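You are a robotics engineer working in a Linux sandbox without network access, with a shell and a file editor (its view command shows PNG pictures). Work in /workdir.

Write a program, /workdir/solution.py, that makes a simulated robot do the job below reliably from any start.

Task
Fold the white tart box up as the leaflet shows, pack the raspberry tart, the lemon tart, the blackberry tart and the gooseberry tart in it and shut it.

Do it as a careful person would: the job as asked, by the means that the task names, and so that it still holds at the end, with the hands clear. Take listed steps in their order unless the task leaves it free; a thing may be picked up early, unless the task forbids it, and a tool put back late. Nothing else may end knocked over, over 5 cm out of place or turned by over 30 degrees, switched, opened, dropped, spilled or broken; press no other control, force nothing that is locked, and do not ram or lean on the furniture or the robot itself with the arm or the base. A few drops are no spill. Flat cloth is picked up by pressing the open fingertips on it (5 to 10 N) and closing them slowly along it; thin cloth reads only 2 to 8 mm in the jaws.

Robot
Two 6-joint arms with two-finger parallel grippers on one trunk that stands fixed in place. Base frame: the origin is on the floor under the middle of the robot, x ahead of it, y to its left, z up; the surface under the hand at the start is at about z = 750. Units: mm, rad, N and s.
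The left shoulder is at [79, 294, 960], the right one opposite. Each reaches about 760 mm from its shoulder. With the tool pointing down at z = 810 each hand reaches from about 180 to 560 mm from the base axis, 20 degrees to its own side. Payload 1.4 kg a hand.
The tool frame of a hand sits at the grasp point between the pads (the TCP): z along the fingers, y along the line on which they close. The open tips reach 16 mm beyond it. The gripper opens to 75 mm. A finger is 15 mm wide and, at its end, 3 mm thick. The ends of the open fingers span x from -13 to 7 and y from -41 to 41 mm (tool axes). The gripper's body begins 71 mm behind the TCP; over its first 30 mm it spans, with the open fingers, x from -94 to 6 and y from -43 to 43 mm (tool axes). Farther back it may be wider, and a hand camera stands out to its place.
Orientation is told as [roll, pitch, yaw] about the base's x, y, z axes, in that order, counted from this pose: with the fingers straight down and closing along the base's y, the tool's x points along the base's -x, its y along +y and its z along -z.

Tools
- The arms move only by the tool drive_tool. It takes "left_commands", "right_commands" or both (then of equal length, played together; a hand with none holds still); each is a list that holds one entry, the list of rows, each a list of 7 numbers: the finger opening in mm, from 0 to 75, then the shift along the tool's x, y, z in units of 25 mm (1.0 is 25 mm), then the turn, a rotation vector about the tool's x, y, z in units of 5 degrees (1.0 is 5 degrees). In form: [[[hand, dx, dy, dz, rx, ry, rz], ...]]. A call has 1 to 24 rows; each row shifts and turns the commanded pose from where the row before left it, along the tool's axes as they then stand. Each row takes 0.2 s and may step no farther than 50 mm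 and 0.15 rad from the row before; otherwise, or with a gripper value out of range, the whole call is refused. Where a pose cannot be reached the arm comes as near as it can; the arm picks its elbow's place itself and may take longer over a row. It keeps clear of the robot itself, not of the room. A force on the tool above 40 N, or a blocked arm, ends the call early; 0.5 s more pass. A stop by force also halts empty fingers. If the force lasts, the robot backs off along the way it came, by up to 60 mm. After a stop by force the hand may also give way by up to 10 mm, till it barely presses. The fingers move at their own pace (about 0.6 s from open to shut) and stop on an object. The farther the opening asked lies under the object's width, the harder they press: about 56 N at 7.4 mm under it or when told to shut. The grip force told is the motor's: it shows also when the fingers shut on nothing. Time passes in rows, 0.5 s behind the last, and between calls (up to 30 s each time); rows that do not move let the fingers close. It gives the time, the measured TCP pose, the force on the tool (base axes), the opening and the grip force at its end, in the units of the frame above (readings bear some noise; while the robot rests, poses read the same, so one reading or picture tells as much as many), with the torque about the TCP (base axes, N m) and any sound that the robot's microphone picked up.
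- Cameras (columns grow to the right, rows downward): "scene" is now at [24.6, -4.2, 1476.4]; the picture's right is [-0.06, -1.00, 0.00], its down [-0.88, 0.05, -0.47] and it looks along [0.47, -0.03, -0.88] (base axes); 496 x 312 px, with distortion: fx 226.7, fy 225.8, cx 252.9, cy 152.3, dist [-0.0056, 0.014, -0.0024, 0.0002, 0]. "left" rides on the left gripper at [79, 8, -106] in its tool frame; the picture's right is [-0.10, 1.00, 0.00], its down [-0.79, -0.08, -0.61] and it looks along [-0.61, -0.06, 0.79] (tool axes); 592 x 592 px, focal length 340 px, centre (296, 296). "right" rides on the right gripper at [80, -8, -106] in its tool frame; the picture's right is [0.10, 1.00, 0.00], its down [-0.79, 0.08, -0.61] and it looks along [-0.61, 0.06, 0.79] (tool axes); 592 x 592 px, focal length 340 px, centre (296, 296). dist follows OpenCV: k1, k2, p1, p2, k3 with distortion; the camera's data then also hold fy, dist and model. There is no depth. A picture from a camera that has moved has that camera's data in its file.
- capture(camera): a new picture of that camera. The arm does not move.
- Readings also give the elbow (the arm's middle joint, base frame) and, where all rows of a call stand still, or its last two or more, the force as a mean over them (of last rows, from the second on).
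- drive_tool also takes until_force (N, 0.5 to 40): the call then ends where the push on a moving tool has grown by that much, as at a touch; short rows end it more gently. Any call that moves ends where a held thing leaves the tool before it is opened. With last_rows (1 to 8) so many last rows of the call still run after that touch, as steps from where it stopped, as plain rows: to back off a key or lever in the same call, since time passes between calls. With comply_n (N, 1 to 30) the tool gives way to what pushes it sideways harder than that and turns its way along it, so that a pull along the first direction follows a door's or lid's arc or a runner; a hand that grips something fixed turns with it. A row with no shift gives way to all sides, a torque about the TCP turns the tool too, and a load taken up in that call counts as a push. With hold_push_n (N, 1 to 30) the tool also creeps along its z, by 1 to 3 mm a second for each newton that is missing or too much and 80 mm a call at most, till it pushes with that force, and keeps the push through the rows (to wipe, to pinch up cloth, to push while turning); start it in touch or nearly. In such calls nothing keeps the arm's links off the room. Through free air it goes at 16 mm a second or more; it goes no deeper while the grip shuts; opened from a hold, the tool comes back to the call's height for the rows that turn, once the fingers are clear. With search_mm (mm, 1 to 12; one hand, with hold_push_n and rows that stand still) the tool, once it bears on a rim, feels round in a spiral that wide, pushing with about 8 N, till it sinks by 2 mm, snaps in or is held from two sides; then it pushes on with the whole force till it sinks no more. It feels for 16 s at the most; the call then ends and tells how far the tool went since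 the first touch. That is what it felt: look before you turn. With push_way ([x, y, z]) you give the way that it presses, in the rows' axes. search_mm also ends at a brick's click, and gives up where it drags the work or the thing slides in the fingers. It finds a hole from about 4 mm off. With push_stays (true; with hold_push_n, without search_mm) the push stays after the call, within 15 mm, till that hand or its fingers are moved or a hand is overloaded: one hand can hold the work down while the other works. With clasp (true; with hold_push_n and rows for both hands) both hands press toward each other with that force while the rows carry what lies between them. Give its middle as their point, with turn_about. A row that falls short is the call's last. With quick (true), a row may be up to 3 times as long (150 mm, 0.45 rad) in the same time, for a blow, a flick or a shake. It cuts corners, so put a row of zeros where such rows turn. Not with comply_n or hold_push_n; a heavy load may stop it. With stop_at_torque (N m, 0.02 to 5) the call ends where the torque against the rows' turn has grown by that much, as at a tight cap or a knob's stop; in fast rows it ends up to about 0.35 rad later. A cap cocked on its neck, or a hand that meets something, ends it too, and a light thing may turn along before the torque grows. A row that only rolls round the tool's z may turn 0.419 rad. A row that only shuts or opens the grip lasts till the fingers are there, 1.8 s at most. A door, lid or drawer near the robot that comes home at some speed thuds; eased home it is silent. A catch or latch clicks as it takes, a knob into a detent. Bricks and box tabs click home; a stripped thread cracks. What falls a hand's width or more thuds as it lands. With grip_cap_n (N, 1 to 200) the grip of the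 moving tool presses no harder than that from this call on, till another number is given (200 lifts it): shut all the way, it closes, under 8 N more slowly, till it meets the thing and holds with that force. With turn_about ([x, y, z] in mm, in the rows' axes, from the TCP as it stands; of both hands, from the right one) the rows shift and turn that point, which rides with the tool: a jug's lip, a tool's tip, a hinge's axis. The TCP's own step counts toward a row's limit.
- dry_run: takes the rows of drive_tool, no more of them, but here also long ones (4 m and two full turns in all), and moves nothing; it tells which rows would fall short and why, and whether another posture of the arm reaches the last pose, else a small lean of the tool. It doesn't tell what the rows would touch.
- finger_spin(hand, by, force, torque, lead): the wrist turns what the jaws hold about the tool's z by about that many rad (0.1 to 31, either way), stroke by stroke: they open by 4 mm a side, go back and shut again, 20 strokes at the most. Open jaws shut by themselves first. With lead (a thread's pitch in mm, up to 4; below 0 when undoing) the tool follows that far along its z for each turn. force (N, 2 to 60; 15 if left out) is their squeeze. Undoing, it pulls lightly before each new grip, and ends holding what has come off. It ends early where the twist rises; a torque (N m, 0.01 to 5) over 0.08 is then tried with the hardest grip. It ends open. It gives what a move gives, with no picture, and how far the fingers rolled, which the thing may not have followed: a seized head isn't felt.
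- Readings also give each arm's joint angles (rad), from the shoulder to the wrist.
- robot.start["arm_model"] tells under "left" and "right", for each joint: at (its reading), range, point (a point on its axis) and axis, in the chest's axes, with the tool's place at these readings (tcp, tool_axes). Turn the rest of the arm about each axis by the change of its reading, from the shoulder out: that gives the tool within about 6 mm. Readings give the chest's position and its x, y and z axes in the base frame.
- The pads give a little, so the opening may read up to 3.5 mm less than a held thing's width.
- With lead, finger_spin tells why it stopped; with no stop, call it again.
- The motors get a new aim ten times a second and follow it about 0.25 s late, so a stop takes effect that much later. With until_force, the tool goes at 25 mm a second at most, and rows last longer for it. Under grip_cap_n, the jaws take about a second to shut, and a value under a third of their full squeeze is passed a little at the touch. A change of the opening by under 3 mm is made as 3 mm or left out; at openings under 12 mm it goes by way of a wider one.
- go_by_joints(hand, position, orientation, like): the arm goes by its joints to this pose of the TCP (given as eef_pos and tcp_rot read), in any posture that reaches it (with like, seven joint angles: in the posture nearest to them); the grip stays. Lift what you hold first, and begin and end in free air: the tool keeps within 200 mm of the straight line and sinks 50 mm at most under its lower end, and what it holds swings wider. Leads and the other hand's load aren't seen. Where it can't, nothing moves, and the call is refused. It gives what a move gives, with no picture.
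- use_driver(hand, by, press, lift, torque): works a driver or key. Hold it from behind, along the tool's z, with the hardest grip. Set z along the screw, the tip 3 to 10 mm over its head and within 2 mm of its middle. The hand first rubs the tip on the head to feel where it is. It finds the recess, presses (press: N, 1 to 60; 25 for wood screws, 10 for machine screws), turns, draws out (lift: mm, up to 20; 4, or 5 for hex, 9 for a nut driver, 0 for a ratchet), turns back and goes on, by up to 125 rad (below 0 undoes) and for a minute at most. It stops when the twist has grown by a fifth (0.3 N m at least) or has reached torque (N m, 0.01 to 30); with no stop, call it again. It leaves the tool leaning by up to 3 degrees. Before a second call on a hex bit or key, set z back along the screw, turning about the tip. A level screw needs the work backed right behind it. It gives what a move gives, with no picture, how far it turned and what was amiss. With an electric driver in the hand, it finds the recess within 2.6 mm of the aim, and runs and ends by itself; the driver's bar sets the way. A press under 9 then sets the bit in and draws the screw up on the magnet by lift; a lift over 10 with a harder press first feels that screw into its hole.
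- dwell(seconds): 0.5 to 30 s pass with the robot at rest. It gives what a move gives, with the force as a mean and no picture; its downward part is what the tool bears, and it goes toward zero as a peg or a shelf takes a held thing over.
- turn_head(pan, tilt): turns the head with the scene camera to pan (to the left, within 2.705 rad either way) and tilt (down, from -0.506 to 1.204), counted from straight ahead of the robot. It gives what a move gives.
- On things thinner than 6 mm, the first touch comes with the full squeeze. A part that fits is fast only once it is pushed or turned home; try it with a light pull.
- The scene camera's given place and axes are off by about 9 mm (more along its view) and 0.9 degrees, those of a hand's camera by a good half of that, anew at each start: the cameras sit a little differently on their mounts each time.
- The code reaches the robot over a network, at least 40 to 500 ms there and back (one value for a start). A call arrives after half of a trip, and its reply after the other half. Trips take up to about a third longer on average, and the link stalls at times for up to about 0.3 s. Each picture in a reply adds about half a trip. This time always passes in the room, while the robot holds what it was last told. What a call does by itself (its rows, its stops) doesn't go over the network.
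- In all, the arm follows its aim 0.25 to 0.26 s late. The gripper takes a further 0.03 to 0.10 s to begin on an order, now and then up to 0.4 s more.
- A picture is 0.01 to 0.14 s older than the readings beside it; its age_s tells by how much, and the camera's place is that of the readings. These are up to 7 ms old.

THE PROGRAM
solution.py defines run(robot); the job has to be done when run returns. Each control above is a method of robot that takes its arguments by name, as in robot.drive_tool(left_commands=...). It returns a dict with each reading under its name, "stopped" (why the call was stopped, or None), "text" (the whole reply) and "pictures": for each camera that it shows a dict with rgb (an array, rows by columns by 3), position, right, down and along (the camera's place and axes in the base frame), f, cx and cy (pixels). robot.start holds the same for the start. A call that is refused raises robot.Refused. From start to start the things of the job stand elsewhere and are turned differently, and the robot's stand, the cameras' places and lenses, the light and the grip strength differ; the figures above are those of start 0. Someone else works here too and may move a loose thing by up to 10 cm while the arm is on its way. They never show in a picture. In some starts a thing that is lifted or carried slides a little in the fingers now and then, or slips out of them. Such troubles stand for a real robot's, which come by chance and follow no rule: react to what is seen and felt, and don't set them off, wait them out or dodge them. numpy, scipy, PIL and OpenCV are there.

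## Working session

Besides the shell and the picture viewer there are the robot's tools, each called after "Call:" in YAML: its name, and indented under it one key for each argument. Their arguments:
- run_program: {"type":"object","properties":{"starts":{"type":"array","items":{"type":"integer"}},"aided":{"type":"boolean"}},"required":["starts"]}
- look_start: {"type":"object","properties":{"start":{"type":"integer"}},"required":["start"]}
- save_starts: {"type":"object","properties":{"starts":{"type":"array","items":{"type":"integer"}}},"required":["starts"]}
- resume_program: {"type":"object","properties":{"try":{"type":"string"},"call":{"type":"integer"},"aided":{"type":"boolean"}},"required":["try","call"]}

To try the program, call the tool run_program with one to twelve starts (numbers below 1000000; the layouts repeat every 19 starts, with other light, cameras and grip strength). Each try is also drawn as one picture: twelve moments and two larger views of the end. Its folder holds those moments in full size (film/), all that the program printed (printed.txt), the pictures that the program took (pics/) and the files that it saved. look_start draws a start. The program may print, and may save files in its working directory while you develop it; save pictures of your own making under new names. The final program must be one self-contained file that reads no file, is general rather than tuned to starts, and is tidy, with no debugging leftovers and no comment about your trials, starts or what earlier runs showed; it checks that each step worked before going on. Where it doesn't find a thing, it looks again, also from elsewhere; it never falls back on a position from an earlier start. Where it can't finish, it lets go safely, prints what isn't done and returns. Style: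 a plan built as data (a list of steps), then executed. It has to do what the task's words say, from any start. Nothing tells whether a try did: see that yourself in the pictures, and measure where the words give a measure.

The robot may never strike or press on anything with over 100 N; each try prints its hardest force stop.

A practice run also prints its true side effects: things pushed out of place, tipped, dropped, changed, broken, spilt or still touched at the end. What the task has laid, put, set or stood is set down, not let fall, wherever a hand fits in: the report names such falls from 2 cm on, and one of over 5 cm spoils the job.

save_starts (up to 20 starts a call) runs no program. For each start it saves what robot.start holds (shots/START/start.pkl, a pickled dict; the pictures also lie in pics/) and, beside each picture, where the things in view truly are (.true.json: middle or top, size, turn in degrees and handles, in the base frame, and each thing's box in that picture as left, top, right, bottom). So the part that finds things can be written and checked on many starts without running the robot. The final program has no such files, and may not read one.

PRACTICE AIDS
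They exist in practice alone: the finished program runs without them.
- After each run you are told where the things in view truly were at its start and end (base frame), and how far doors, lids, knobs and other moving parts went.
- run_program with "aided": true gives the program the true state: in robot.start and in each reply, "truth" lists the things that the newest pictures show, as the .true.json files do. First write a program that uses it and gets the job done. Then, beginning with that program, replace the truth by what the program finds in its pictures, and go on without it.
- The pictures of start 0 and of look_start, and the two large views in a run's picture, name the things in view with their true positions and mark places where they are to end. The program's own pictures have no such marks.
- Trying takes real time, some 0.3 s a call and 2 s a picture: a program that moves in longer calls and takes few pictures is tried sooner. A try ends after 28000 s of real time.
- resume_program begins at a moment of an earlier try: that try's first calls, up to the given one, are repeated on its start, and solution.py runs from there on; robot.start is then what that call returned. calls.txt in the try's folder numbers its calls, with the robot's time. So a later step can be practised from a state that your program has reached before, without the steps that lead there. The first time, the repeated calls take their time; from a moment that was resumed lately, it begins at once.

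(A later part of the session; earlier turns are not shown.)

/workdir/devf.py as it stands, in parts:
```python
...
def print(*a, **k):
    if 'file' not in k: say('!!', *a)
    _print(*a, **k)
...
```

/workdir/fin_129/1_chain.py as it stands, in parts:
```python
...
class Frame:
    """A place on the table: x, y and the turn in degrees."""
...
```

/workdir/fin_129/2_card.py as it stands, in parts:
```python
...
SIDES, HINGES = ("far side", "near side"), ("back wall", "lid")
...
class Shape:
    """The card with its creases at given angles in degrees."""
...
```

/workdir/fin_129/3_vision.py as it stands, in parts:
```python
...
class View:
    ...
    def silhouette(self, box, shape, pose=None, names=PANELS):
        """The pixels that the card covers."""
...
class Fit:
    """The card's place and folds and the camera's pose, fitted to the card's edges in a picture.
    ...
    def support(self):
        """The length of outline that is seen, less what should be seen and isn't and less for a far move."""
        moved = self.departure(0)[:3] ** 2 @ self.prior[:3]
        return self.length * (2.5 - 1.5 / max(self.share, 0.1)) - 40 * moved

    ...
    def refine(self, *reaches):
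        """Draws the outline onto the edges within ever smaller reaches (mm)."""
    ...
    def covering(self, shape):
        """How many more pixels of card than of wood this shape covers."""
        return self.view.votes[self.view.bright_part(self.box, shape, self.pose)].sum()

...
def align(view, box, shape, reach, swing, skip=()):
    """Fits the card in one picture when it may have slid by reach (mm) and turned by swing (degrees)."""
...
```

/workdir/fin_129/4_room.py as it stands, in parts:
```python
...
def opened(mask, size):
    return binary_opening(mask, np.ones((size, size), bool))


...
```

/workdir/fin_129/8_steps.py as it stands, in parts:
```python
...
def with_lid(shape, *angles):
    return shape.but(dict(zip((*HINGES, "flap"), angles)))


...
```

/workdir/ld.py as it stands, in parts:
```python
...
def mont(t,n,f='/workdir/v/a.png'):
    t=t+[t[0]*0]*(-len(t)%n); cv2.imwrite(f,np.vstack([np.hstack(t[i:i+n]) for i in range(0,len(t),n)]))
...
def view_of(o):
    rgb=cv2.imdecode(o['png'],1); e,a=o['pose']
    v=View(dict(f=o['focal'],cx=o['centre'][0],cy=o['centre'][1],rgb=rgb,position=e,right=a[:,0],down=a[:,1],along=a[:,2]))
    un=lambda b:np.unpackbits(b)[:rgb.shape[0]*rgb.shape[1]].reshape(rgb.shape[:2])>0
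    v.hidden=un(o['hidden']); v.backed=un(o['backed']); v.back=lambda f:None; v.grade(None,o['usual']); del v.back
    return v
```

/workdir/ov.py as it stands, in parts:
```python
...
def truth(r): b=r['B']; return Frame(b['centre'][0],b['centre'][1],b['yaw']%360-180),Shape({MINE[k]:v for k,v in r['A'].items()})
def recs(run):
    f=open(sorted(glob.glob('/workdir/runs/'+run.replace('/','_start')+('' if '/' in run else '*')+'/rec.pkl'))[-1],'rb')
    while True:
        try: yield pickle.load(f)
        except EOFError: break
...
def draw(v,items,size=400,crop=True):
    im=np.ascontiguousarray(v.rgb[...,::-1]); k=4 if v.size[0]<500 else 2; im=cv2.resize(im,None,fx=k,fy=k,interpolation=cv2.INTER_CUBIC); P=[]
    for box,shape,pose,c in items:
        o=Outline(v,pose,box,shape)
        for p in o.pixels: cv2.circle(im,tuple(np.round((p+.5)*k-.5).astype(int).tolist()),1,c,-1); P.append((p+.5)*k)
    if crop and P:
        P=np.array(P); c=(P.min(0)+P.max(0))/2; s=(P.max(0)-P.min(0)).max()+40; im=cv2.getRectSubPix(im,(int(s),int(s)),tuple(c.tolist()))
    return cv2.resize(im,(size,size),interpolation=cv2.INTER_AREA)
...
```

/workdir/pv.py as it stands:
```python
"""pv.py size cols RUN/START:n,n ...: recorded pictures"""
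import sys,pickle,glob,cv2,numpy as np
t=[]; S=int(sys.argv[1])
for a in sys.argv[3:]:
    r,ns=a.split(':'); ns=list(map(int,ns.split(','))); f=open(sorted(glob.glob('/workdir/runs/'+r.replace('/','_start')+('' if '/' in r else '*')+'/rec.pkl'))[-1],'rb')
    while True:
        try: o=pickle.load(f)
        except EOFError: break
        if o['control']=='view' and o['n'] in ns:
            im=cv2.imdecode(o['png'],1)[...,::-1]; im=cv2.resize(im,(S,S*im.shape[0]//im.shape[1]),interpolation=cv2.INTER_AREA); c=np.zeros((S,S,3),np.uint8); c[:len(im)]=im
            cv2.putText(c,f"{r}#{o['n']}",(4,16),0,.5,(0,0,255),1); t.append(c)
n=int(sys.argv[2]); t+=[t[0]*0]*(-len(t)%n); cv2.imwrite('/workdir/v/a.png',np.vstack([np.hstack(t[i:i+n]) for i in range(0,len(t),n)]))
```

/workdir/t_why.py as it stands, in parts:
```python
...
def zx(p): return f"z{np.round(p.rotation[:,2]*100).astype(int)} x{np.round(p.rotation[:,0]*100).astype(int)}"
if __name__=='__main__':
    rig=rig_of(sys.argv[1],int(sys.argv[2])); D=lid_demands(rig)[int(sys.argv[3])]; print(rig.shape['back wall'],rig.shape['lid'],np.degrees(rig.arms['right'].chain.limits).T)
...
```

```bash
cd /workdir; cat fin/6_rig.py; cat fin/2_card.py
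```

```text
# ---------------------------------------------------------------- moving and looking

# One way to do something: the hand, what speaks against it, its poses in the box frame, and the details.
Option = namedtuple("Option", "hand cost poses detail", defaults=[None])
BULK = np.array([(79, 0, -112, 21), (-78, -28, -80, 17), (-78, 28, -80, 17), (-10, -28, -80, 17), (-10, 28, -80, 17),
                 (-44, 0, -112, 31), (-44, 0, -166, 42), (-3, -10, -54, 10), (-3, 10, -54, 10), (-84, -10, -60, 11),
                 (-84, 10, -60, 11), (1, -3, 12, 5), (1, 3, 12, 5)], float)
PARKED = {hand: Pose((230, y, 180), attitude(0), 75) for hand, y in zip(HANDS, (400, -400))}
WAYS_OUT = (0, 40), (40, 0), (0, 90), (50, 50), (90, 0), (90, 60), (140, 0), (140, 80)
AT_EASE, SAFE_GAP, BODY_MARGIN = 20.0, 35.0, 34.0


def fill(start, path, speed, spin):
    """The path with so many more poses that no row is longer than speed (mm) or spin (degrees)."""
    poses = []
    for pose in path:
        push = np.linalg.norm(pose.push - start.push)
        length = max((np.linalg.norm(pose.tip - start.tip) + push) / speed, push / 4,
                     np.degrees(np.linalg.norm(rotvec(start.rotation.T @ pose.rotation))) / spin)
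        count = max(1, int(np.ceil(length - 1e-3)))
        poses += [start.toward(pose, (i + 1) / count) for i in range(count)]
        start = pose
    return poses


def joint_path(postures):
    def count(a, b):
        return int(np.abs((b - a) * [1, 1, 1, 0.55, 0.55, 0.5]).max() / 0.06) + 2

    return np.concatenate([np.linspace(a, b, count(a, b))[1:] for a, b in zip(postures, postures[1:])])


class Rig:
    """Moves the hands in the box frame, and keeps track of the box."""

    def __init__(self, robot):
        self.robot, self.reply = robot, robot.start
        self.arms = {hand: Arm(robot.start, hand) for hand in HANDS}
        self.box, self.shape, self.other_shapes, self.room = Frame(400, -100, 0), Shape({}), [], None
        self.eye, self.last_views, self.tints, self.clicks = None, {}, {}, 0
        self.sheet, self.tarts, self.packed, self.locked, self.attempt = None, {}, {}, {}, 0

    def all_tarts(self):
        """Where the tarts were last seen, in the base frame; the packed ones go with the box."""
        return self.tarts | {name: self.box.world(middle) for name, middle in self.packed.items()}

    def for_arm(self, hand, pose):
        """A pose of the box frame as the arm's model has to take it."""
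        return pose.seen_from(WORLD, self.box).but(shift=-self.arms[hand].offset)

    def in_box(self, hand, pose):
        return pose.but(shift=self.arms[hand].offset).seen_from(self.box, WORLD)

    def goal(self, hand):
        return self.in_box(hand, self.arms[hand].goal)

    def width(self, hand):
        return self.reply[hand + "_width"]

    def joints(self, hand):
        """The joints' angles, less what the hand's push has bent them by."""
        arm = self.arms[hand]
        q = arm.joints(self.reply)
        return q - arm.chain.effort(q, arm.goal.push) * Chain.HIDDEN_GIVE

    def where(self, hand):
        """The pose that the hand has got to."""
        return self.in_box(hand, self.arms[hand].pose_at(self.joints(hand), self.width(hand)))

    def miss(self, hand):
        """From the finger tips' goal to where they are."""
        return self.where(hand).tip - self.goal(hand).tip

    def lag(self, hand):
        return np.linalg.norm(self.miss(hand))

    def call(self, control, **arguments):
        try:
            self.reply = {**self.reply, **getattr(self.robot, control)(**arguments)}
        except self.robot.Refused as refusal:
            raise Trouble(f"{control} was refused: {refusal}") from refusal
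        self.clicks += sum(line.count("click") for line in self.reply["text"].split("\n") if line.startswith("heard"))

    def pause(self, seconds):
        self.call("dwell", seconds=seconds)

    def go(self, hand, *path, speed=35.0, spin=6.5, rest=0, cap=None):
        """Takes a hand through poses; it rests for so many rows at the end. cap limits the grip from now on."""
        arm = self.arms[hand]
        poses = fill(arm.goal, [self.for_arm(hand, pose) for pose in path], speed, spin)
        rows = arm.rows_for(poses + poses[-1:] * rest)
        while rows:
            extra, arm.cap = ({}, arm.cap) if cap in (None, arm.cap) else ({"grip_cap_n": cap}, cap)
            before = self.reply
            self.call("drive_tool", **{hand + "_commands": [[row for row, _ in rows[:24]]]}, **extra)
            stop = self.reply["stopped"]
            short = re.search(rf"{hand} hand out of reach(?:.*short by ([\d.]+) mm and ([\d.]+) rad)?", self.reply["text"])
            done = int(re.search(r"row (\d+)", stop)[1]) if stop and "row" in stop else min(len(rows), 24)
            (arm.q, arm.lead, arm.sent, arm.goal), rows = rows[done - 1][1], rows[done:]
            if stop:
                self.restore(OTHER[hand], before)
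            if stop or short:
                with suppress(Trouble):
                    self.call("go_by_joints", hand=hand, position=list(self.reply[hand + "_eef_pos"]),
                              orientation=list(self.reply[hand + "_tcp_rot"]), like=list(self.reply[hand + "_joint angles"]))
                arm.take_over(self.reply, arm.goal.width)
                if stop and (arm.holding or "left the tool" not in stop):
                    raise Trouble(stop)
                if short and not (short[1] and float(short[1]) < 4 and float(short[2]) < 0.1):
                    raise Trouble(f"the {hand} arm is in the robot's own way")
                rows = arm.rows_for([state[-1] for _, state in rows] or poses[-1:] * bool(stop))
            if arm.holding and self.width(hand) < 0.8:
                raise Trouble(f"the {hand} hand has lost its hold")

    def restore(self, hand, before):
        """A stop leaves the resting hand slack as well; if it was pressing, it presses again."""
        arm, goal = self.arms[hand], self.goal(hand)
        arm.take_over(before, goal.width)
        if goal.push.any():
            self.go(hand, goal)

    def settle(self, hand, axes=(1, 1, 0), within=1.5):
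        """Shifts the command until the tips rest at their goal despite the joints' friction."""
        arm = self.arms[hand]
        for _ in range(2):
            miss = self.miss(hand) * axes
            if np.linalg.norm(miss) > within:
                arm.trim = np.clip(arm.trim - 0.7 * self.box.rotation @ miss, -12, 12)
                self.go(hand, self.goal(hand))

    def gap(self, balls):
        """How far balls of the base frame are from the things and from the card, in any shape that it may have."""
        local = np.concatenate([self.box.local(balls[..., :3]), balls[..., 3:]], -1)
        gaps = np.min([shape.gap(local) for shape in (self.shape, *self.other_shapes)], 0)
        return np.minimum(gaps, self.room.gap(balls)) if self.room else gaps

    def clearance(self, hand, postures, width):
        """The share of a safe distance that the arm keeps on a way; that distance grows from what its ends have."""
        postures = np.r_[[self.arms[hand].q], postures]
        other, balls = self.arms[OTHER[hand]], self.arms[hand].balls(postures, width)
        own = np.minimum(gap_between(balls, other.balls(other.q, other.goal.width)), body_gap(balls[:, :-7]))
        gaps, growth = np.minimum(self.gap(balls), 3.2 * (own - 21)), 6 * np.arange(len(postures))
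        safe = np.minimum(np.minimum(gaps[0] + growth, gaps[-1] + growth[::-1]), SAFE_GAP)
        return 1 - ((safe - gaps) / (np.maximum(safe, 0) + 10)).max()

    def detour(self, hand, way, width):
        """Bends a way that passes close to something, by trial, till it keeps clearer; gives it and its clearance."""
        arm, chance, widest = self.arms[hand], np.random.default_rng(0), self.clearance(hand, way, width)
        knots = np.r_[[arm.q], way][np.linspace(0, len(way), 5).round().astype(int)]
        for _ in range(250):
            tried = knots + np.outer((0, *chance.random(3), 0), chance.normal(0, 0.15, 6))
            if widest < 0.7 and (arm.chain.room(tried) >= np.minimum(arm.chain.room(knots), 0.15)).all():
                if (share := self.clearance(hand, joint_path(tried), width)) > widest + 0.01:
                    knots, way, widest = tried, joint_path(tried), share
        return way, widest

    def travel(self, hand, pose, least=0.15):
        """Takes a hand through free air, by the shortest of several ways that keeps clear of everything."""
        arm = self.arms[hand]
        last = arm.solve(self.for_arm(hand, pose))
        if last is None:
            raise Trouble(f"the {hand} hand cannot reach far enough")
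        if np.abs(last - arm.q).max() > 0.5:
            arm.offset, arm.trim = np.zeros(3), np.zeros(3)

        def exits(end, q):
            raised = [arm.solve(end.back(back).but(shift=EZ * up), q) for back, up in WAYS_OUT]
            return [[q]] + [[q, high] for high in raised if high is not None and arm.chain.room(high) > 0.03]

        ways = []
        for out, home in product(exits(arm.goal, arm.q), exits(self.for_arm(hand, pose), last)):
            middles = (out[-1] + home[-1]) / 2 - np.outer((0.2, 0.45, 0.7), (0, 0.8, 0.3, -1.1, 0, 0))
            ways += [joint_path(out + middle + home[::-1])
                     for middle in [[]] + [[q] for q in middles if arm.chain.room(q) > 0.04]]
        best, widest, width = None, -np.inf, max(arm.goal.width, pose.width)
        for way in sorted(ways, key=len):
            share = self.clearance(hand, way, width)
            best, widest = (way, share) if share > widest + 0.02 else (best, widest)
            if widest > 0.85:
                break
        if widest < 0.6:
            best, widest = self.detour(hand, best, width)
        self.note_gap(hand, widest)
        if widest < least:
            raise Trouble(f"there is no clear way for the {hand} hand")
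        path = [self.in_box(hand, arm.pose_at(q, arm.goal.width if i < 2 else pose.width)) for i, q in enumerate(best)]
        self.go(hand, *path[:-1], pose, speed=42, spin=8)

    def note_gap(self, hand, gap):
        pass

    def is_parked(self, hand):
        return np.linalg.norm(self.arms[hand].goal.tip - PARKED[hand].tip) < 15

    def park(self, *hands):
        for hand in hands:
            if not self.is_parked(hand):
                self.travel(hand, PARKED[hand].seen_from(self.box, WORLD), -np.inf)

    def comfort(self, places, options, margin=15):
        """For each place of the box and each option, the least room (mm, or half degrees) left to the arm."""
        count = max(len(option.poses) for option in options)
        paths = [(option.poses + option.poses[-1:] * count)[:count] for option in options]
        tips = np.array([[pose.tip for pose in path] for path in paths])
        rotations = np.array([[pose.rotation for pose in path] for path in paths])
        bulk = np.tile(BULK, tips.shape[:2] + (1, 1))
        bulk[..., -6:, 1] += np.multiply.outer([[pose.width for pose in path] for path in paths], [-0.5, 0.5] * 3)
        result = np.empty((len(places), len(options)))
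        for hand, arm in self.arms.items():
            own = np.array([option.hand == hand for option in options])
            for i, place in enumerate(places if own.any() else []):
                rotation = place.rotation @ rotations[own]
                position = place.world(tips[own]) - rotation @ TIP
                q = arm.chain.postures(position, rotation) - arm.errors[:6]
                true, read = placed(bulk[own], position, rotation), placed(bulk[own], *arm.chain.forward(q)[:2])
                result[i, own] = np.min([2 * np.degrees(arm.chain.room(q)), self.room.gap(true) - margin,
                                         body_gap(read) - BODY_MARGIN - 3 * self.attempt], (0, 2))
        return result

    def arm_balls(self, option, place=None):
        """The balls of an arm at each pose of an option."""
        arm, poses = self.arms[option.hand], [pose.seen_from(WORLD, place or self.box) for pose in option.poses]
        rotations = np.array([pose.rotation for pose in poses])
        q = arm.chain.postures(WORLD.world([pose.tip for pose in poses]) - rotations @ TIP, rotations)
        return arm.balls(q - arm.errors[:6], max(pose.width for pose in poses))

    def worth(self, places, options, margin=15):
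        """How good the options are at each place. A new attempt weighs them a little differently."""
        whims = [min(self.attempt, 2) * np.sin(99 * self.attempt * (option.poses[0].rotation @ [1, 2, 3]).sum()) ** 2
                 for option in options]
        costs = np.array([option.cost for option in options]) + 2 * np.array(whims)
        return np.minimum(self.comfort(places, options, margin), AT_EASE) - costs

    def view(self, camera):
        """A new picture, with its camera where the calibration has it and the arms masked."""
        self.call("capture", camera=camera)
        view = View(self.reply["pictures"][camera])
        for hand, arm in self.arms.items():
            if hand == camera:
                view.pose = arm.camera_on(*arm.true_pose(self.joints(hand)), arm.errors)
                view.hide(arm.balls(self.joints(hand), self.width(hand))[:22] + [0, 0, 0, 1.5])
                view.hide(np.r_[self.arms[hand].true_pose(self.joints(hand))[0], 0.8 * self.width(hand) * arm.holding][None])
                view.hidden[450:] = True
                self.last_views[hand] = copy(view)
        if camera == "scene" and self.eye:
            view.pose, view.spread = self.eye, np.repeat([0.004, 1.5], 3)
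        for hand in set(HANDS) - {camera}:
            view.hide(self.arms[hand].cover(self.joints(hand), self.width(hand)))
        view.grade(self.room.is_wood if self.room else before_robot, self.tints.get(camera))
        return view

    def sight(self, hand, reach=25, swing=6, unsure=None):
        """Finds the box, and the unsure creases' angles, in a hand's picture; corrects the hand by it."""
        view, arm = self.view(hand), self.arms[hand]
        fit = locate(view, self.box, self.shape, reach, swing, unsure or {})
        tip = WORLD.world(arm.pose_at(self.joints(hand), 0).tip)
        arm.offset = fit.pose[0] + fit.pose[1] @ view.pose[1].T @ (tip - view.pose[0]) - tip
        self.box, self.shape = fit.box, fit.shape.but(self.locked)

    def glance(self, hand, reach=15, swing=4):
        """A sighting from nearby, where too little may show to trust its angles; gives the shape seen, if any."""
        known = self.shape
        with suppress(Trouble):
            self.sight(hand, reach, swing)
            seen, self.shape = self.shape, known
            return seen
        return None

    def expect_box(self, hand):
        """The glance before a hand goes in. Only after two failed attempts does it go in without seeing the box."""
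        seen = self.glance(hand, 25, 6)
        if not seen and self.attempt < 2:
            raise Trouble("the box is not where it should be")
        return self.shape.but({hinge: seen[hinge] for hinge in HINGES if seen})

    def vantages(self, hand, unsure):
        """Poses from which this hand's camera can measure the unsure creases, each with the doubt that it leaves."""
        target = np.mean([self.shape.point(name, PANELS[name].hinge) for name in unsure] + [np.zeros(3)], 0)
        options, arm, rated = [], self.arms[hand], []
        distances = (310, 400, 470) if self.other_shapes else (310, 400)
        for yaw, (lean, slant), far in product(range(0, 360, 30), ((-10, 40), (5, 22), (10, 35), (30, 20)), distances):
            rotation = attitude(yaw, lean)
            tip = target - rotation @ (far * np.array([-sin(slant), 0, cos(slant)]) + CAMERA)
            options.append(Option(hand, 0, [Pose(tip, rotation, 75)]))
        for option, comfort in zip(options, self.comfort([self.box], options)[0]):
            if comfort > 8 and self.gap(self.arm_balls(option))[0] > SAFE_GAP + 8:
                view, pose = copy(self.last_views[hand]), option.poses[0].seen_from(WORLD, self.box)
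                view.pose = arm.camera_on(WORLD.world(pose.tip) - pose.rotation @ TIP, pose.rotation, arm.errors)
                view.back(self.room.is_wood)
                view.dark = view.hidden
                doubts, length = Fit(view, self.box, self.shape, [30, 30, 8], dict.fromkeys(unsure, 10.0)).foresee()
                cost = doubts[2:].sum() + doubts[:2].sum() / 4 + 1500 / (length + 1)
                rated.append(Option(hand, cost + np.linalg.norm(pose.tip - arm.goal.tip) / 400, option.poses, view))
        return [option._replace(cost=option.cost + ambiguity(option.detail, self.box, self.shape, unsure))
                for option in sorted(rated, key=lambda option: option.cost)[:12]]

    def inspect(self, unsure, reach=45, swing=12):
        """Measures the box's place and creases from a good viewpoint; tries another if that shows too little."""
        options = sorted((option for hand in HANDS for option in self.vantages(hand, unsure)),
                         key=lambda option: option.cost)
        for hand, _, (pose,), _ in options[:1] + options[3:4]:
            self.park(OTHER[hand])
            with suppress(Trouble):
                self.travel(hand, pose)
                return self.sight(hand, reach, swing, unsure)
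        self.survey(unsure)

    def survey(self, unsure=None, reach=140, swing=35):
        """Finds the box and maps the table with the head's camera, with both hands out of the way."""
        self.park(*HANDS)
        view = self.view("scene")
        fit = locate(view, self.box, self.shape, reach, swing, unsure or {})
        self.box, self.room = fit.box, Room(view, fit.box, fit.shape)
        self.shape = self.shape.but({name: fit.shape[name] for name in unsure or ()})
        if self.sheet is not None:
            self.sheet = self.room.find_sheet(view, self.sheet)
            self.sort_things()
        return view

    def sort_things(self):
        self.room.sort_things(self.sheet, [middle for name, middle in self.tarts.items() if name not in self.packed])


def before_robot(points):
    """A part of the room that is likely to be table."""
    return (np.abs(points[..., 0] - 440) < 120) & (np.abs(points[..., 1] + 180) < 280)
# ---------------------------------------------------------------- the card
# The box frame has its origin on the table under the middle of the base, Y toward the double front wall and
# Z up; the far side is at +X. All measures are those of the flat blank.


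def oblong(x0, x1, y0, y1):
    return [(x0, y0), (x1, y0), (x1, y1), (x0, y1)]


def edge_samples(polygon, step=4.0):
    """Points along a convex polygon in the middle of the card, and their normals out of it."""
    corners = np.c_[polygon, np.full(len(polygon), CARD / 2)]
    samples = []
    for a, b in zip(corners, np.roll(corners, -1, 0)):
        length = np.linalg.norm(b - a)
        if length >= 8:
            normal = np.cross(b - a, EZ) / length
            normal *= np.sign(normal @ (a - corners.mean(0)))
            shares = np.linspace(2, length - 2, max(2, int(length / step))) / length
            samples += [(a + (b - a) * share, normal) for share in shares]
    return np.array(samples)


def half_planes(polygon):
    """The edges of a convex polygon as eight rows (normal, distance), some of them twice."""
    corners = np.array(polygon, float)
    normals = (np.roll(corners, -1, 0) - corners) @ [[0, -1], [1, 0]]
    normals /= np.linalg.norm(normals, axis=1)[:, None] * np.sign(normals[0] @ (corners[0] - corners.mean(0)))
    return np.resize(np.c_[normals, (normals * corners).sum(1)], (8, 3))


class Panel:
    """A stiff part of the card: the panel that it hangs on, the middle of its crease and the way out from it."""

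    def __init__(self, parent, hinge, out, *pieces):
        self.parent, self.hinge, self.out = parent, np.r_[hinge, CARD / 2], np.r_[out, 0.0]
        self.axis, self.pieces = np.cross(self.out, EZ), [np.array(piece, float) for piece in pieces]
        self.length = max(((piece - hinge) @ out).max() for piece in self.pieces)
        self.samples = np.concatenate([edge_samples(piece) for piece in pieces])


def make_panels():
    front_ear = np.array([(89.5, 88), (134, 88), (134, 127), (124, 147.2), (89.5, 147.2)])
    back_ear = np.array([(89.5, -88), (134, -88), (134, -124), (124, -144.6), (89.5, -144.6)])
    wing = np.array([(81.5, -147), (90, -148.7), (97, -153), (110, -168), (123, -192), (123, -291), (81.5, -308.5)])
    inner_wall = [(-84, 147.3), (84, 147.3), (81.3, 193.6), (-81.3, 193.6)]
    tabs = oblong(-62, -32.5, 193.6, 196.4), oblong(32.5, 62, 193.6, 196.4)
    panels = {
        "base": Panel(None, (0, 0), (0, 0), oblong(-86.5, 86.5, -91.7, 91.6)),
        "front wall": Panel("base", (0, 91.6), (0, 1), oblong(-86.5, 86.5, 91.6, 140.5)),
        "wall top": Panel("front wall", (0, 140.5), (0, 1), oblong(-84, 84, 140.5, 147.3)),
        "inner wall": Panel("wall top", (0, 147.3), (0, 1), inner_wall, *tabs),
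        "back wall": Panel("base", (0, -91.7), (0, -1), oblong(-86.5, 86.5, -140.8, -91.7)),
        "lid": Panel("back wall", (0, -140.8), (0, -1), oblong(-81.5, 81.5, -314, -140.8)),
        "flap": Panel("lid", (0, -314), (0, -1), [(-76, -314), (76, -314), (66, -355), (-66, -355)]),
    }
    for name, x in (("far", 1), ("near", -1)):
        side = f"{name} side"
        panels[side] = Panel("base", (86.5 * x, 0), (x, 0), oblong(86.5 * x, 135.6 * x, -88, 88))
        panels[f"{name} front ear"] = Panel(side, (110 * x, 88), (0, 1), front_ear * [x, 1])
        panels[f"{name} back ear"] = Panel(side, (110 * x, -88), (0, -1), back_ear * [x, 1])
        panels[f"{name} wing"] = Panel("lid", (81.5 * x, -240), (x, 0), wing * [x, 1])
    return panels


PANELS = make_panels()
SIDES, HINGES = ("far side", "near side"), ("back wall", "lid")
PIECES = [name for name, panel in PANELS.items() for _ in panel.pieces]
PIECE_EDGES = np.array([half_planes(piece) for panel in PANELS.values() for piece in panel.pieces])
OWNERS = np.array([name for name, panel in PANELS.items() for _ in panel.samples])


def family(name):
    """A panel and all that hang on it."""
    return [name] + [kin for child, panel in PANELS.items() if panel.parent == name for kin in family(child)]


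def rest_after(angle):
    """The angle that a crease springs back to when it has been held at this one."""
    return max(0.0, 0.64 * (angle - 12))


class Shape:
    """The card with its creases at given angles in degrees."""

    def __init__(self, angles):
        self.angles = {name: float(angles.get(name, 0.0)) for name in PANELS}
        self.places = {"base": (np.eye(3), np.zeros(3))}
        for name, panel in PANELS.items():
            if panel.parent:
                rotation, shift = self.places[panel.parent]
                fold = about(panel.axis, self.angles[name])
                self.places[name] = rotation @ fold, rotation @ (panel.hinge - fold @ panel.hinge) + shift

    def __getitem__(self, name):
        return self.angles[name]

    def but(self, changes):
        return Shape({**self.angles, **changes})

    def point(self, name, flat):
        """Where a point of the flat blank has got to."""
        rotation, shift = self.places[name]
        return np.asarray(flat, float) @ rotation.T + shift

    def shaded(self, eye):
        """The panels that turn a steep outer face to this point. In the table's light such a face may look like wood."""
        return [name for name, (rotation, shift) in self.places.items()
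                if (eye - shift) @ rotation[:, 2] < 0 and rotation[2, 2] > -0.5 and name != "inner wall"]

    def solids(self, names):
        """The corners of the two faces of each piece of these panels."""
        for name in names:
            for piece in PANELS[name].pieces:
                yield [self.point(name, np.c_[piece, np.full(len(piece), z)]) for z in (0.0, CARD)]

    def edges(self):
        """For all edge samples: the point, the way out of the panel and the panel's normal."""
        parts = [(self.point(name, panel.samples[:, 0]), panel.samples[:, 1] @ self.places[name][0].T,
                  np.tile(self.places[name][0][:, 2], (len(panel.samples), 1))) for name, panel in PANELS.items()]
        return [np.concatenate(part) for part in zip(*parts)]

    def motion(self, crease, points, owners):
        """How points of the card move for a degree more at a crease."""
        panel = PANELS[crease]
        way = np.cross(self.places[crease][0] @ panel.axis, points - self.point(crease, panel.hinge))
        return np.radians(way) * np.isin(owners, family(crease))[:, None]

    def gap(self, balls, skip=()):
        """The least distance of balls from the table and from the panels that are not skipped."""
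        kept = [i for i, name in enumerate(PIECES) if name not in skip]
        rotations, shifts = map(np.array, zip(*(self.places[PIECES[i]] for i in kept)))
        local = (balls[..., None, :, :3] - shifts[:, None]) @ rotations
        edges = PIECE_EDGES[kept]
        beside = (local[..., :2] @ edges[..., :2].transpose(0, 2, 1) - edges[:, None, :, 2]).max(-1)
        apart = np.hypot(np.maximum(beside, 0), np.maximum(np.abs(local[..., 2] - CARD / 2) - CARD / 2, 0))
        return (np.minimum(apart.min(-2), balls[..., 2]) - balls[..., 3]).min(-1)
```

```bash
cd /workdir; cat t_lid.py; cat ld.py | head -80; cat mv.py | head -60; ls runs/129_start76/ | head; python3 pv.py 700 2 129/76:544,546
```

```text
from ld import *
rig=rig_of(sys.argv[1],int(sys.argv[2])); D=lid_demands(rig); print(rig.box.values,rig.sheet.values,[len(d) for d in D])
for th in (-24,-8,8,24):
    print('theta',th)
    for x in range(560,300,-40):
        row=[]
        for y in (-30,-80,-130,-180,-230):
            p=Frame(x,y,th); row.append(','.join(f'{max(rig.worth([p],d).max(),-9):2.0f}' for d in D)+f'|{max(free_space(rig,[p],BASE)[0],-99):3.0f}')
        print(x,'  '.join(row))
import glob,pickle,json,time,sys
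for f in sorted(glob.glob('/workdir/fin/[0-9]*.py')): exec(compile(open(f).read(),f,'exec'))
np.set_printoptions(linewidth=200,suppress=True,precision=1)
def start_of(s): return pickle.load(open(f'/workdir/shots/{s}/start.pkl','rb'))
def truth_of(s): return {t['name']:t for cam in ('right','left','scene') for t in json.load(open(f'/workdir/shots/{s}/pics/000_{cam}.true.json'))['things']}
def mont(t,n,f='/workdir/v/a.png'):
    t=t+[t[0]*0]*(-len(t)%n); cv2.imwrite(f,np.vstack([np.hstack(t[i:i+n]) for i in range(0,len(t),n)]))
def rig_of(run,step):
    import zlib,io,builtins
    g=globals(); g['_CLS']={k:v for k,v in g.items() if isinstance(v,type)}; builtins.DEVG=g
    class U(pickle.Unpickler):
        def persistent_load(s,pid): return None
    r=U(io.BytesIO(zlib.decompress(open(sorted(glob.glob('/workdir/runs/'+run.replace('/','_start')+('' if '/' in run else '*')+f'/ck_{step:02d}_*.pkl'))[-1],'rb').read()))).load()[0]
    r.__dict__.setdefault('locked',HEMMED if r.clicks>=2 else {}); r.sheet is None or r.sort_things(); return r
def recs(run):
    f=open(sorted(glob.glob('/workdir/runs/'+run.replace('/','_start')+('' if '/' in run else '*')+'/rec.pkl'))[-1],'rb')
    while True:
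        try: yield pickle.load(f)
        except EOFError: break
def view_of(o):
    rgb=cv2.imdecode(o['png'],1); e,a=o['pose']
    v=View(dict(f=o['focal'],cx=o['centre'][0],cy=o['centre'][1],rgb=rgb,position=e,right=a[:,0],down=a[:,1],along=a[:,2]))
    un=lambda b:np.unpackbits(b)[:rgb.shape[0]*rgb.shape[1]].reshape(rgb.shape[:2])>0
    v.hidden=un(o['hidden']); v.backed=un(o['backed']); v.back=lambda f:None; v.grade(None,o['usual']); del v.back
    return v
"""mv.py size cols RUN/START:n ...: overlays from several runs"""
import sys; A=sys.argv[1:]; sys.argv=['x']
exec(open('/workdir/ov.py').read())
T=[]
for a in A[2:]:
    run,n=a.split(':')
    for r,args in cases(run):
        if r['n']==int(n):
            v=view_of(r); it=[(*truth(r),v.pose,(0,160,0))] if r['B'] else []
            try: f=refit(r,args)[1]; it.append((f.box,f.shape,f.pose,(0,0,255))); print(a,'share',round(f.share,2),f.length,{k:round(f.shape[k]) for k in args[2]})
            except Exception as e: print(a,repr(e)); it.append((Frame(*r['box']),Shape(r['angles']),v.pose,(255,0,0)))
            T.append(draw(v,it,int(A[0]),False))
mont(T,int(A[1])); print('ok')
calls.txt
ck_00_0.pkl
ck_01_4.pkl
ck_02_33.pkl
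ck_03_112.pkl
ck_04_166.pkl
ck_05_228.pkl
ck_06_243.pkl
ck_07_266.pkl
ck_08_288.pkl
```

View /workdir/v/a.png

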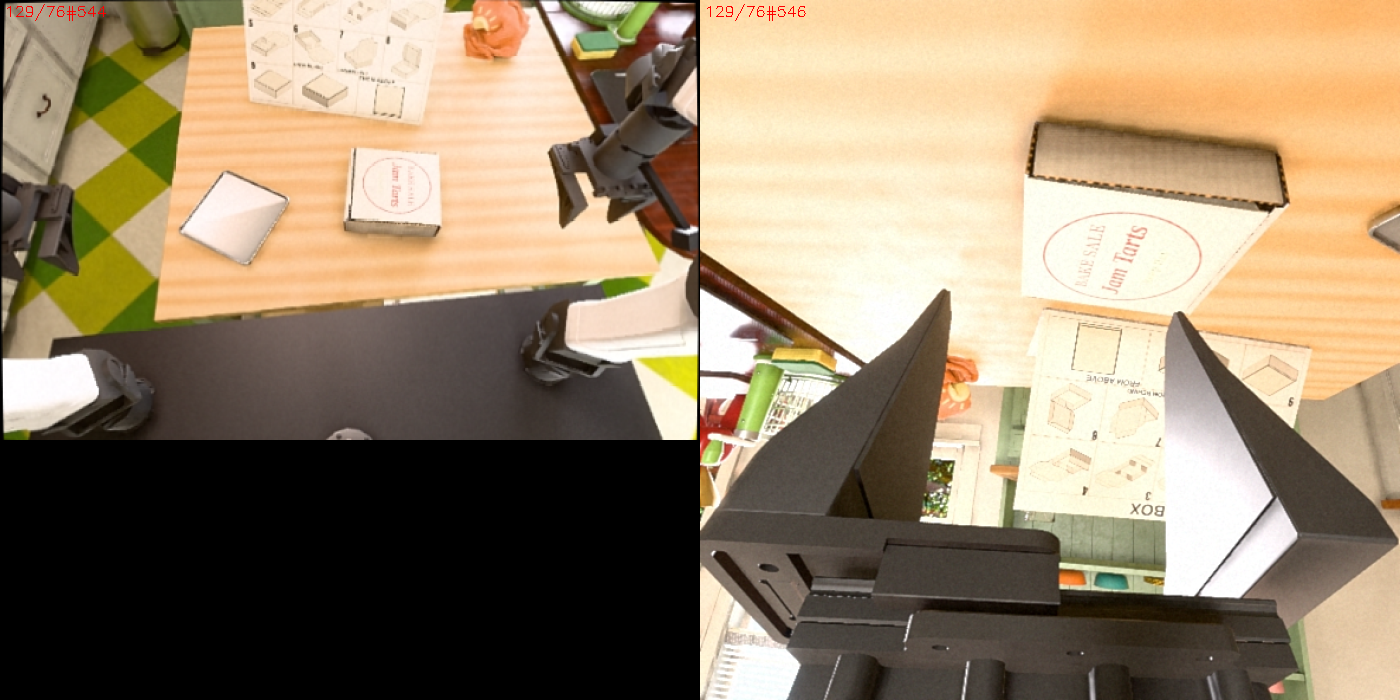

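```bash
cd /workdir; cat devf.py; cat ov.py; cat pv.py; cat b.py
```

```text
# ===== DEV HOOKS (not part of the final program)
import pickle, io, base64, builtins, time, traceback
builtins.DEVG = globals(); RESUME = FIRST = None; SPLIT = 0; TRIES = 9; UPTO = 99; DEV = {'n': 0, 'A': {}, 'B': None, 'T': {}, 'step': 0}
np.set_printoptions(linewidth=200, suppress=True, precision=1)
SHORT = {'right side': 'NS', 'left side': 'FS', 'right front ear': 'NFe', 'left front ear': 'FFe', 'right back ear': 'NBe', 'left back ear': 'FBe',
         'front wall': 'FW', 'wall top': 'WT', 'inner wall': 'IW', 'back wall': 'BW', 'lid': 'LID', 'right lid wing': 'NW', 'left lid wing': 'FWg', 'lid flap': 'FL'}
MINE = {'NS': 'near side', 'FS': 'far side', 'NFe': 'near front ear', 'FFe': 'far front ear', 'NBe': 'near back ear', 'FBe': 'far back ear', 'FW': 'front wall', 'WT': 'wall top', 'IW': 'inner wall', 'BW': 'back wall', 'LID': 'lid', 'NW': 'near wing', 'FWg': 'far wing', 'FL': 'flap'}
INV = {v: k for k, v in MINE.items()}
def say(*a):
    with open('log.txt', 'a') as f: print(*a, file=f)
def I(v): return str(np.round(v).astype(int).tolist()).replace(' ', '')
def learn(r):
    for t in r.get('truth', []):
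        n = t['name']
        if n == 'white tart box': DEV['B'] = t
        elif 'now' in t and n[15:] in SHORT: DEV['A'][SHORT[n[15:]]] = t['now']
        elif n.endswith(' tart') or 'sheet' in n: DEV['T'][n.split()[0]] = t
def tframe():
    b = DEV['B']; return b and Frame(b['centre'][0], b['centre'][1], b['yaw'] % 360 - 180)
def tstate():
    b = DEV['B']
    return (f"B{I(tframe().values)}" + (f"z{b['centre'][2]:.0f}" if b['centre'][2] > 753 else '') + ' ' + ' '.join(f"{k}{v:.0f}" for k, v in sorted(DEV['A'].items()) if abs(v) >= 1.5)) if b else ''
def dump(o):
    with open('rec.pkl', 'ab') as f: pickle.dump(o, f)
_call = Rig.call
def call(self, control, **kw):
    _call(self, control, **kw); DEV['n'] += 1; r = self.reply; learn(r)
    dump(dict(n=DEV['n'], control=control, r={k: v for k, v in r.items() if k != 'pictures'}))
    extra = [l for l in r['text'].split('\n') if 'heard' in l or 'out of reach' in l]
    if r['stopped'] or extra: say(f"!#{DEV['n']}", (r['stopped'] or '')[:110], *extra)
    if control == 'dwell': say(f" #{DEV['n']} dwell", tstate())
Rig.call = call
_go = Rig.go
def go(self, hand, *a, **kw):
    if SPLIT and len(a) > 1 and kw.get('speed', 99) <= SPLIT:
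        for p in a[:-1]: go(self, hand, p, **{**kw, 'rest': 0})
        a = a[-1:]
    try: _go(self, hand, *a, **kw)
    finally:
        r = self.reply; g, w = self.goal(hand), self.where(hand)
        say(f" #{DEV['n']} {hand[0]} g{I(g.tip)} e{I(w.tip - g.tip)} w{w.width:.1f} G{r[hand + '_gripper_force']:.0f} F{I(np.array(r[hand + '_contact_force']) @ self.box.rotation)}", tstate())
Rig.go = go
Rig.note_gap = lambda self, hand, gap: gap < 0.7 and say('! travel share', hand, round(gap, 2))
_view = Rig.view
def view(self, camera):
    v = _view(self, camera); DEV['view'] = v
    dump(dict(n=DEV['n'], control='view', camera=camera, png=cv2.imencode('.png', v.rgb)[1], focal=v.focal, centre=v.centre, pose=v.pose, hidden=np.packbits(v.hidden), backed=np.packbits(v.backed),
              usual=self.tints.get(camera), box=self.box.values, angles=self.shape.angles, B=DEV['B'], A=dict(DEV['A']), T=dict(DEV['T']), step=DEV['step']))
    return v
Rig.view = view
_locate = locate
def locate(view, box, shape, reach, swing, unsure):
    dump(dict(n=DEV['n'], control='locate', args=(reach, swing, unsure)))
    try: f = _locate(view, box, shape, reach, swing, unsure)
    except Trouble: say(f"? #{DEV['n']} locate failed r{reach}", tstate()); raise
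    t = tframe()
    say(f"= #{DEV['n']} {'scene' if view.size[0] < 500 else 'hand'} r{reach} share{f.share:.2f} len{f.length:.0f} moved{I(f.box.values - box.values)}", f"err{I(f.box.values - t.values)} cam{I(f.pose[0] - view.pose[0])}" if t else I(f.box.values),
        *[f"{INV[k]}={f.shape[k]:.0f}/{DEV['A'].get(INV[k], -99):.0f}" for k in INV if k in unsure or (t and abs(f.shape[k] - DEV['A'].get(INV[k], f.shape[k])) > 6)])
    return f
locate.__globals__['locate'] = locate
def traced(name, text):
    f = globals()[name]
    def g(*a, **k):
        t = time.process_time(); o = f(*a, **k); t = time.process_time() - t
        say(f"* {name}", text(o, *a, **k), f"{t:.0f}s" if t > 3 else ''); return o
    globals()[name] = g
def otext(rig, o):
    d = o.detail; d = d[0] if isinstance(d, tuple) else d; d = getattr(d, 'grip', d)
    return f"{o.hand} comfort{rig.comfort([rig.box], [o])[0, 0]:.0f} cost{o.cost:.0f} " + (f"{d.name} al{d.along:.0f} lean{d.lean:.0f} f{d.flip}" if isinstance(d, Grip) else f"z{I(o.poses[-1].rotation[:, 2] * 100)} x{I(o.poses[-1].rotation[:, 0] * 100)} at{I(o.poses[-1].tip)}")
traced('choose', lambda o, rig, *a: otext(rig, o))
traced('take_side_to', lambda o, rig, *a: otext(rig, o))
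traced('best_route', lambda o, rig, *a: otext(rig, o))
traced('best_place', lambda o, rig, demands, hint, *a: f"{I(rig.box.values)}->{I(o.values)} hint{hint} worth{I([rig.worth([o], d).max() for d in demands])} space{free_space(rig, [o], ON_TABLE)[0]:.0f}")
traced('fit_errors', lambda o, arms, guess: f"moved{I(o.values - guess.values)} " + (f"err{(o.values - tframe().values).round(1)} " if DEV['B'] else '') + ' '.join(f"{a.hand} n{len(a.sightings)} rms{np.sqrt(np.mean(a.misfits(a.errors, o)[15:] ** 2)):.1f} tips{a.tips is not None}" for a in arms))
traced('find_tarts', lambda o, rig, v: ' '.join(f"{k[0]}{I(p[:2] - DEV['T'][k]['centre'][:2]) if k in DEV['T'] else I(p[:2])}" for k, p in rig.tarts.items()) + f" sheet{rig.sheet is not None and I(rig.sheet.values)}")
traced('spot_tarts', lambda o, rig, hand, near: ' '.join(f"{k[0]}{I(p[:2])}" + (f"/{I(tframe().local(DEV['T'][k]['centre']))}" if k in DEV['T'] else '') for k, p in o.items()))
_CLS = {k: v for k, v in globals().items() if isinstance(v, type) and v.__module__ == Rig.__module__}
class _P(pickle.Pickler):
    def persistent_id(s, o): return 'robot' if o is DEV.get('robot') else None
    def reducer_override(s, o):
        if isinstance(o, type) and _CLS.get(o.__name__) is o: return eval, (f"__import__('builtins').DEVG['_CLS']['{o.__name__}']",)
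        return NotImplemented
def checkpoint(rig, i):
    import zlib
    r = copy(rig); r.reply = {k: v for k, v in rig.reply.items() if k != 'pictures'}; r.last_views = {}
    for h, v in rig.last_views.items():
        v = copy(v); v.rgb = v.tint = v.tone = None; v.dark = v.backed = v.hidden; r.last_views[h] = v
    f = io.BytesIO(); _P(f).dump((r, {k: v for k, v in DEV.items() if k not in ('robot', 'view')}))
    open(f"ck_{i:02d}_{DEV['n']}.pkl", 'wb').write(zlib.compress(f.getvalue()))
_carry_out = carry_out
def carry_out(rig, step):
    i = DEV['step'] = PLAN0.index(step); checkpoint(rig, i); say(f"== {i} {step.name} #{DEV['n']} t{rig.reply['t']:.0f}", tstate())
    return _carry_out(rig, step)
_recover = recover
def recover(rig, step):
    DEV['f'] = DEV.get('f', 0) + 1
    if DEV['f'] >= TRIES: raise KeyError('enough')
    return _recover(rig, step)
_print = print
def print(*a, **k):
    if 'file' not in k: say('!!', *a)
    _print(*a, **k)
_run, _Rig, PLAN0 = run, Rig, list(PLAN)
def run(robot):
    import zlib
    DEV['robot'] = robot; learn(robot.start); g = globals(); first = 0
    if RESUME:
        class U(pickle.Unpickler):
            def persistent_load(s, pid): return robot
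        rig, d = U(io.BytesIO(zlib.decompress(base64.b64decode(RESUME)))).load(); DEV.update(d); rig.sheet = Frame(*rig.sheet[:2], 0) if isinstance(rig.sheet, np.ndarray) else rig.sheet; rig.__dict__.setdefault('other_shapes', []); rig.__dict__.setdefault('locked', HEMMED if rig.clicks >= 2 else {}); first = d['step'] if FIRST is None else FIRST; rig.sheet is None or rig.sort_things()
    else: rig = Rig(robot)
    PLAN[:] = PLAN0[first:UPTO]; g['Rig'] = lambda r: rig
    try: _run(robot)
    except KeyError as e: say('!! CRASH', '' if 'enough' in str(e) else traceback.format_exc()[-900:])
    except Exception: say('!! CRASH', traceback.format_exc()[-900:])
    finally: g['Rig'] = _Rig
    if UPTO < len(PLAN0): DEV['step'] = UPTO; checkpoint(rig, UPTO)
    say(f"== end #{DEV['n']} t{rig.reply['t']:.0f}", tstate())
_see_lid = see_lid
def see_lid(rig):
    _see_lid(rig); say('* see_lid', I([rig.shape[k] for k in (*HINGES, 'flap')]), tstate())
PRE = 0; DZ = 0; DY = 0
_lower_lid, _tuck_options = lower_lid, tuck_options
def lower_lid(rig):
    if PRE and not rig.attempt: fold_flap(rig, "flap", FLAP_FOLD, SHUTTING_PLACE)
    _lower_lid(rig)
def tuck_options(rig):
    return [o._replace(poses=[p.but(shift=(0, DY, DZ)) for p in o.poses]) if not rig.attempt else o for o in _tuck_options(rig)]
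"""ov.py RUN n,n,.. [size]: recorded views with the true card (green) and the refitted one (red)"""
exec(open('/workdir/rm.py').read().split("if __name__")[0])
MINE = {'NS': 'near side', 'FS': 'far side', 'NFe': 'near front ear', 'FFe': 'far front ear', 'NBe': 'near back ear', 'FBe': 'far back ear', 'FW': 'front wall', 'WT': 'wall top', 'IW': 'inner wall', 'BW': 'back wall', 'LID': 'lid', 'NW': 'near wing', 'FWg': 'far wing', 'FL': 'flap'}
def truth(r): b=r['B']; return Frame(b['centre'][0],b['centre'][1],b['yaw']%360-180),Shape({MINE[k]:v for k,v in r['A'].items()})
def recs(run):
    f=open(sorted(glob.glob('/workdir/runs/'+run.replace('/','_start')+('' if '/' in run else '*')+'/rec.pkl'))[-1],'rb')
    while True:
        try: yield pickle.load(f)
        except EOFError: break
def cases(run):
    R=list(recs(run)); L={r['n']:r['args'] for r in R if r['control']=='locate'}
    return [(r,L.get(r['n'])) for r in R if r['control']=='view']
def refit(r,args): 
    v=view_of(r); return v,locate(v,Frame(*r['box']),Shape(r['angles']),*args)
def draw(v,items,size=400,crop=True):
    im=np.ascontiguousarray(v.rgb[...,::-1]); k=4 if v.size[0]<500 else 2; im=cv2.resize(im,None,fx=k,fy=k,interpolation=cv2.INTER_CUBIC); P=[]
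    for box,shape,pose,c in items:
        o=Outline(v,pose,box,shape)
        for p in o.pixels: cv2.circle(im,tuple(np.round((p+.5)*k-.5).astype(int).tolist()),1,c,-1); P.append((p+.5)*k)
    if crop and P:
        P=np.array(P); c=(P.min(0)+P.max(0))/2; s=(P.max(0)-P.min(0)).max()+40; im=cv2.getRectSubPix(im,(int(s),int(s)),tuple(c.tolist()))
    return cv2.resize(im,(size,size),interpolation=cv2.INTER_AREA)
if sys.argv[0].endswith('ov.py'):
    ns=[int(x) for x in sys.argv[2].split(',')]; T=[]; size=int(sys.argv[3]) if len(sys.argv)>3 else 450
    for r,args in cases(sys.argv[1]):
        if r['n'] in ns:
            v=view_of(r); it=[(*truth(r),v.pose,(0,160,0))] if r['B'] else []
            try: f=refit(r,args)[1]; it.append((f.box,f.shape,f.pose,(0,0,255)))
            except Exception as e: print(r['n'],repr(e)); it.append((Frame(*r['box']),Shape(r['angles']),v.pose,(255,0,0)))
            T.append(draw(v,it,size,'full' not in sys.argv))
    mont(T,min(len(T),3 if len(T)!=4 else 2))
"""pv.py size cols RUN/START:n,n ...: recorded pictures"""
import sys,pickle,glob,cv2,numpy as np
t=[]; S=int(sys.argv[1])
for a in sys.argv[3:]:
    r,ns=a.split(':'); ns=list(map(int,ns.split(','))); f=open(sorted(glob.glob('/workdir/runs/'+r.replace('/','_start')+('' if '/' in r else '*')+'/rec.pkl'))[-1],'rb')
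    while True:
        try: o=pickle.load(f)
        except EOFError: break
        if o['control']=='view' and o['n'] in ns:
            im=cv2.imdecode(o['png'],1)[...,::-1]; im=cv2.resize(im,(S,S*im.shape[0]//im.shape[1]),interpolation=cv2.INTER_AREA); c=np.zeros((S,S,3),np.uint8); c[:len(im)]=im
            cv2.putText(c,f"{r}#{o['n']}",(4,16),0,.5,(0,0,255),1); t.append(c)
n=int(sys.argv[2]); t+=[t[0]*0]*(-len(t)%n); cv2.imwrite('/workdir/v/a.png',np.vstack([np.hstack(t[i:i+n]) for i in range(0,len(t),n)]))
"""b.py [final] [upto=N] [RUN STEP]: builds solution.py from fin/ (+ dev hooks, + checkpoint)"""
import sys,glob,base64
A=sys.argv[1:]; s='\n\n'.join(open(f).read() for f in sorted(glob.glob('fin/[0-9]*.py')))
if 'final' not in A:
    s+='\n\n'+open('devf.py').read()
    for a in [a for a in A if '=' in a]: s+="\n"+a.upper()+"\n"; A.remove(a)
    if A:
        f=sorted(glob.glob('runs/'+A[0].replace('/','_start')+('' if '/' in A[0] else '*')+f'/ck_{int(A[1]):02d}_*.pkl'))[-1]; print(f)
        s+=f"\nRESUME={base64.b64encode(open(f,'rb').read())!r}\n"
open('solution.py','w').write(s); compile(s,'s','exec')
```

```bash
cd /workdir; cat > t_see.py <<'EOF'
"""t_see.py RUN/START ...: replays the head camera's part of see_lid"""
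import sys; A=sys.argv[1:]; sys.argv=['x']
exec(open('/workdir/ov.py').read())
def cases2(run):
    R=list(recs(run)); L={r['n'] for r in R if r['control']=='locate'}
    return [r for r in R if r['control']=='view' and r['camera']=='scene' and r['n'] not in L and r['step']>=19]
if __name__=='__main__':
  T=[]
  for a in A:
    run,_,n=a.partition(':')
    for r in cases2(run):
        if n and r['n']!=int(n): continue
        view=view_of(r); view.spread=np.repeat([0.004,1.5],3); shape=Shape(r['angles']); box0=Frame(*r['box'])
        loose=min(shape['flap'],66); fillings=opened(view.tone<-0.5,4)
        def parts(fit):
            lid=view.silhouette(fit.box,fit.shape,fit.pose,['lid'])
            return fit.support(),0.4*fit.covering(fit.shape),-5*(fillings&lid).sum()
        merit=lambda f:sum(parts(f))
        untucked = (31, 0), (45, 0), (45, 17), (48, 33), (49, 44), (68, 45), (86, 45), (86, 68)
        guesses = [with_lid(shape, *angles, loose) for angles in untucked]
        guesses += [with_lid(shape, *angles) for angles in ((52, 55, loose), (52, 55, 0), (87, 83, 100), (88, 92, 92))]
        box = max((align(view, box0, guess, 130, 25) for guess in guesses), key=merit).box
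        fits=[Fit(view, box, guess, [8, 8, 3], dict.fromkeys(HINGES, 5.0)).refine(20, 14, 9, 6, 4, 3) for guess in guesses]
        tb,ts=truth(r); print(run,r['n'],'wood',view.wood,view.white,'box',box.values,tb.values,'true',[round(ts[k]) for k in (*HINGES,'flap')])
        for f in fits: print('  ',[round(f.shape[k]) for k in (*HINGES,'flap')],np.round(parts(f)),round(merit(f)),round(f.share,2))
        f=max(fits,key=merit)
        T.append(draw(view,[(tb,ts,view.pose,(0,160,0)),(f.box,f.shape,f.pose,(0,0,255))],500))
        t=np.clip(view.tone*200,0,255).astype(np.uint8); v2=copy(view); v2.rgb=np.dstack([t,t*view.backed,t]); T.append(draw(v2,[(tb,ts,view.pose,(0,160,0)),(f.box,f.shape,f.pose,(0,0,255))],500))
  mont(T,2); print('ok')
EOF
python3 t_see.py 129/76:544
```

```text
129/76 544 wood [-0.2 -0.5] [-0.1 -0.3] box [ 409.2 -135.8  -10.9] [ 415. -131.  -10.] true [87, 91, 89]
   [33, 2, 66] [ 741. 2071.    0.] 2812 0.8
   [44, -1, 66] [ 750. 2093.    0.] 2843 0.8
   [44, 16, 66] [ 814. 2076.    0.] 2890 0.84
   [49, 34, 66] [ 558. 1687.    0.] 2245 0.74
   [50, 45, 66] [ 644. 1467.    0.] 2111 0.77
   [68, 45, 66] [880. 920.   0.] 1800 0.88
   [87, 45, 66] [1076.  879.    0.] 1955 0.88
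   [85, 65, 66] [890. 938. -55.] 1773 0.81
   [53, 56, 66] [ 824. 1154.    0.] 1978 0.85
   [53, 56, 0] [ 880. 1153.    0.] 2033 0.86
   [87, 89, 100] [1287. 1299.    0.] 2586 0.91
   [87, 92, 92] [1443. 1287.    0.] 2730 0.95
ok
```

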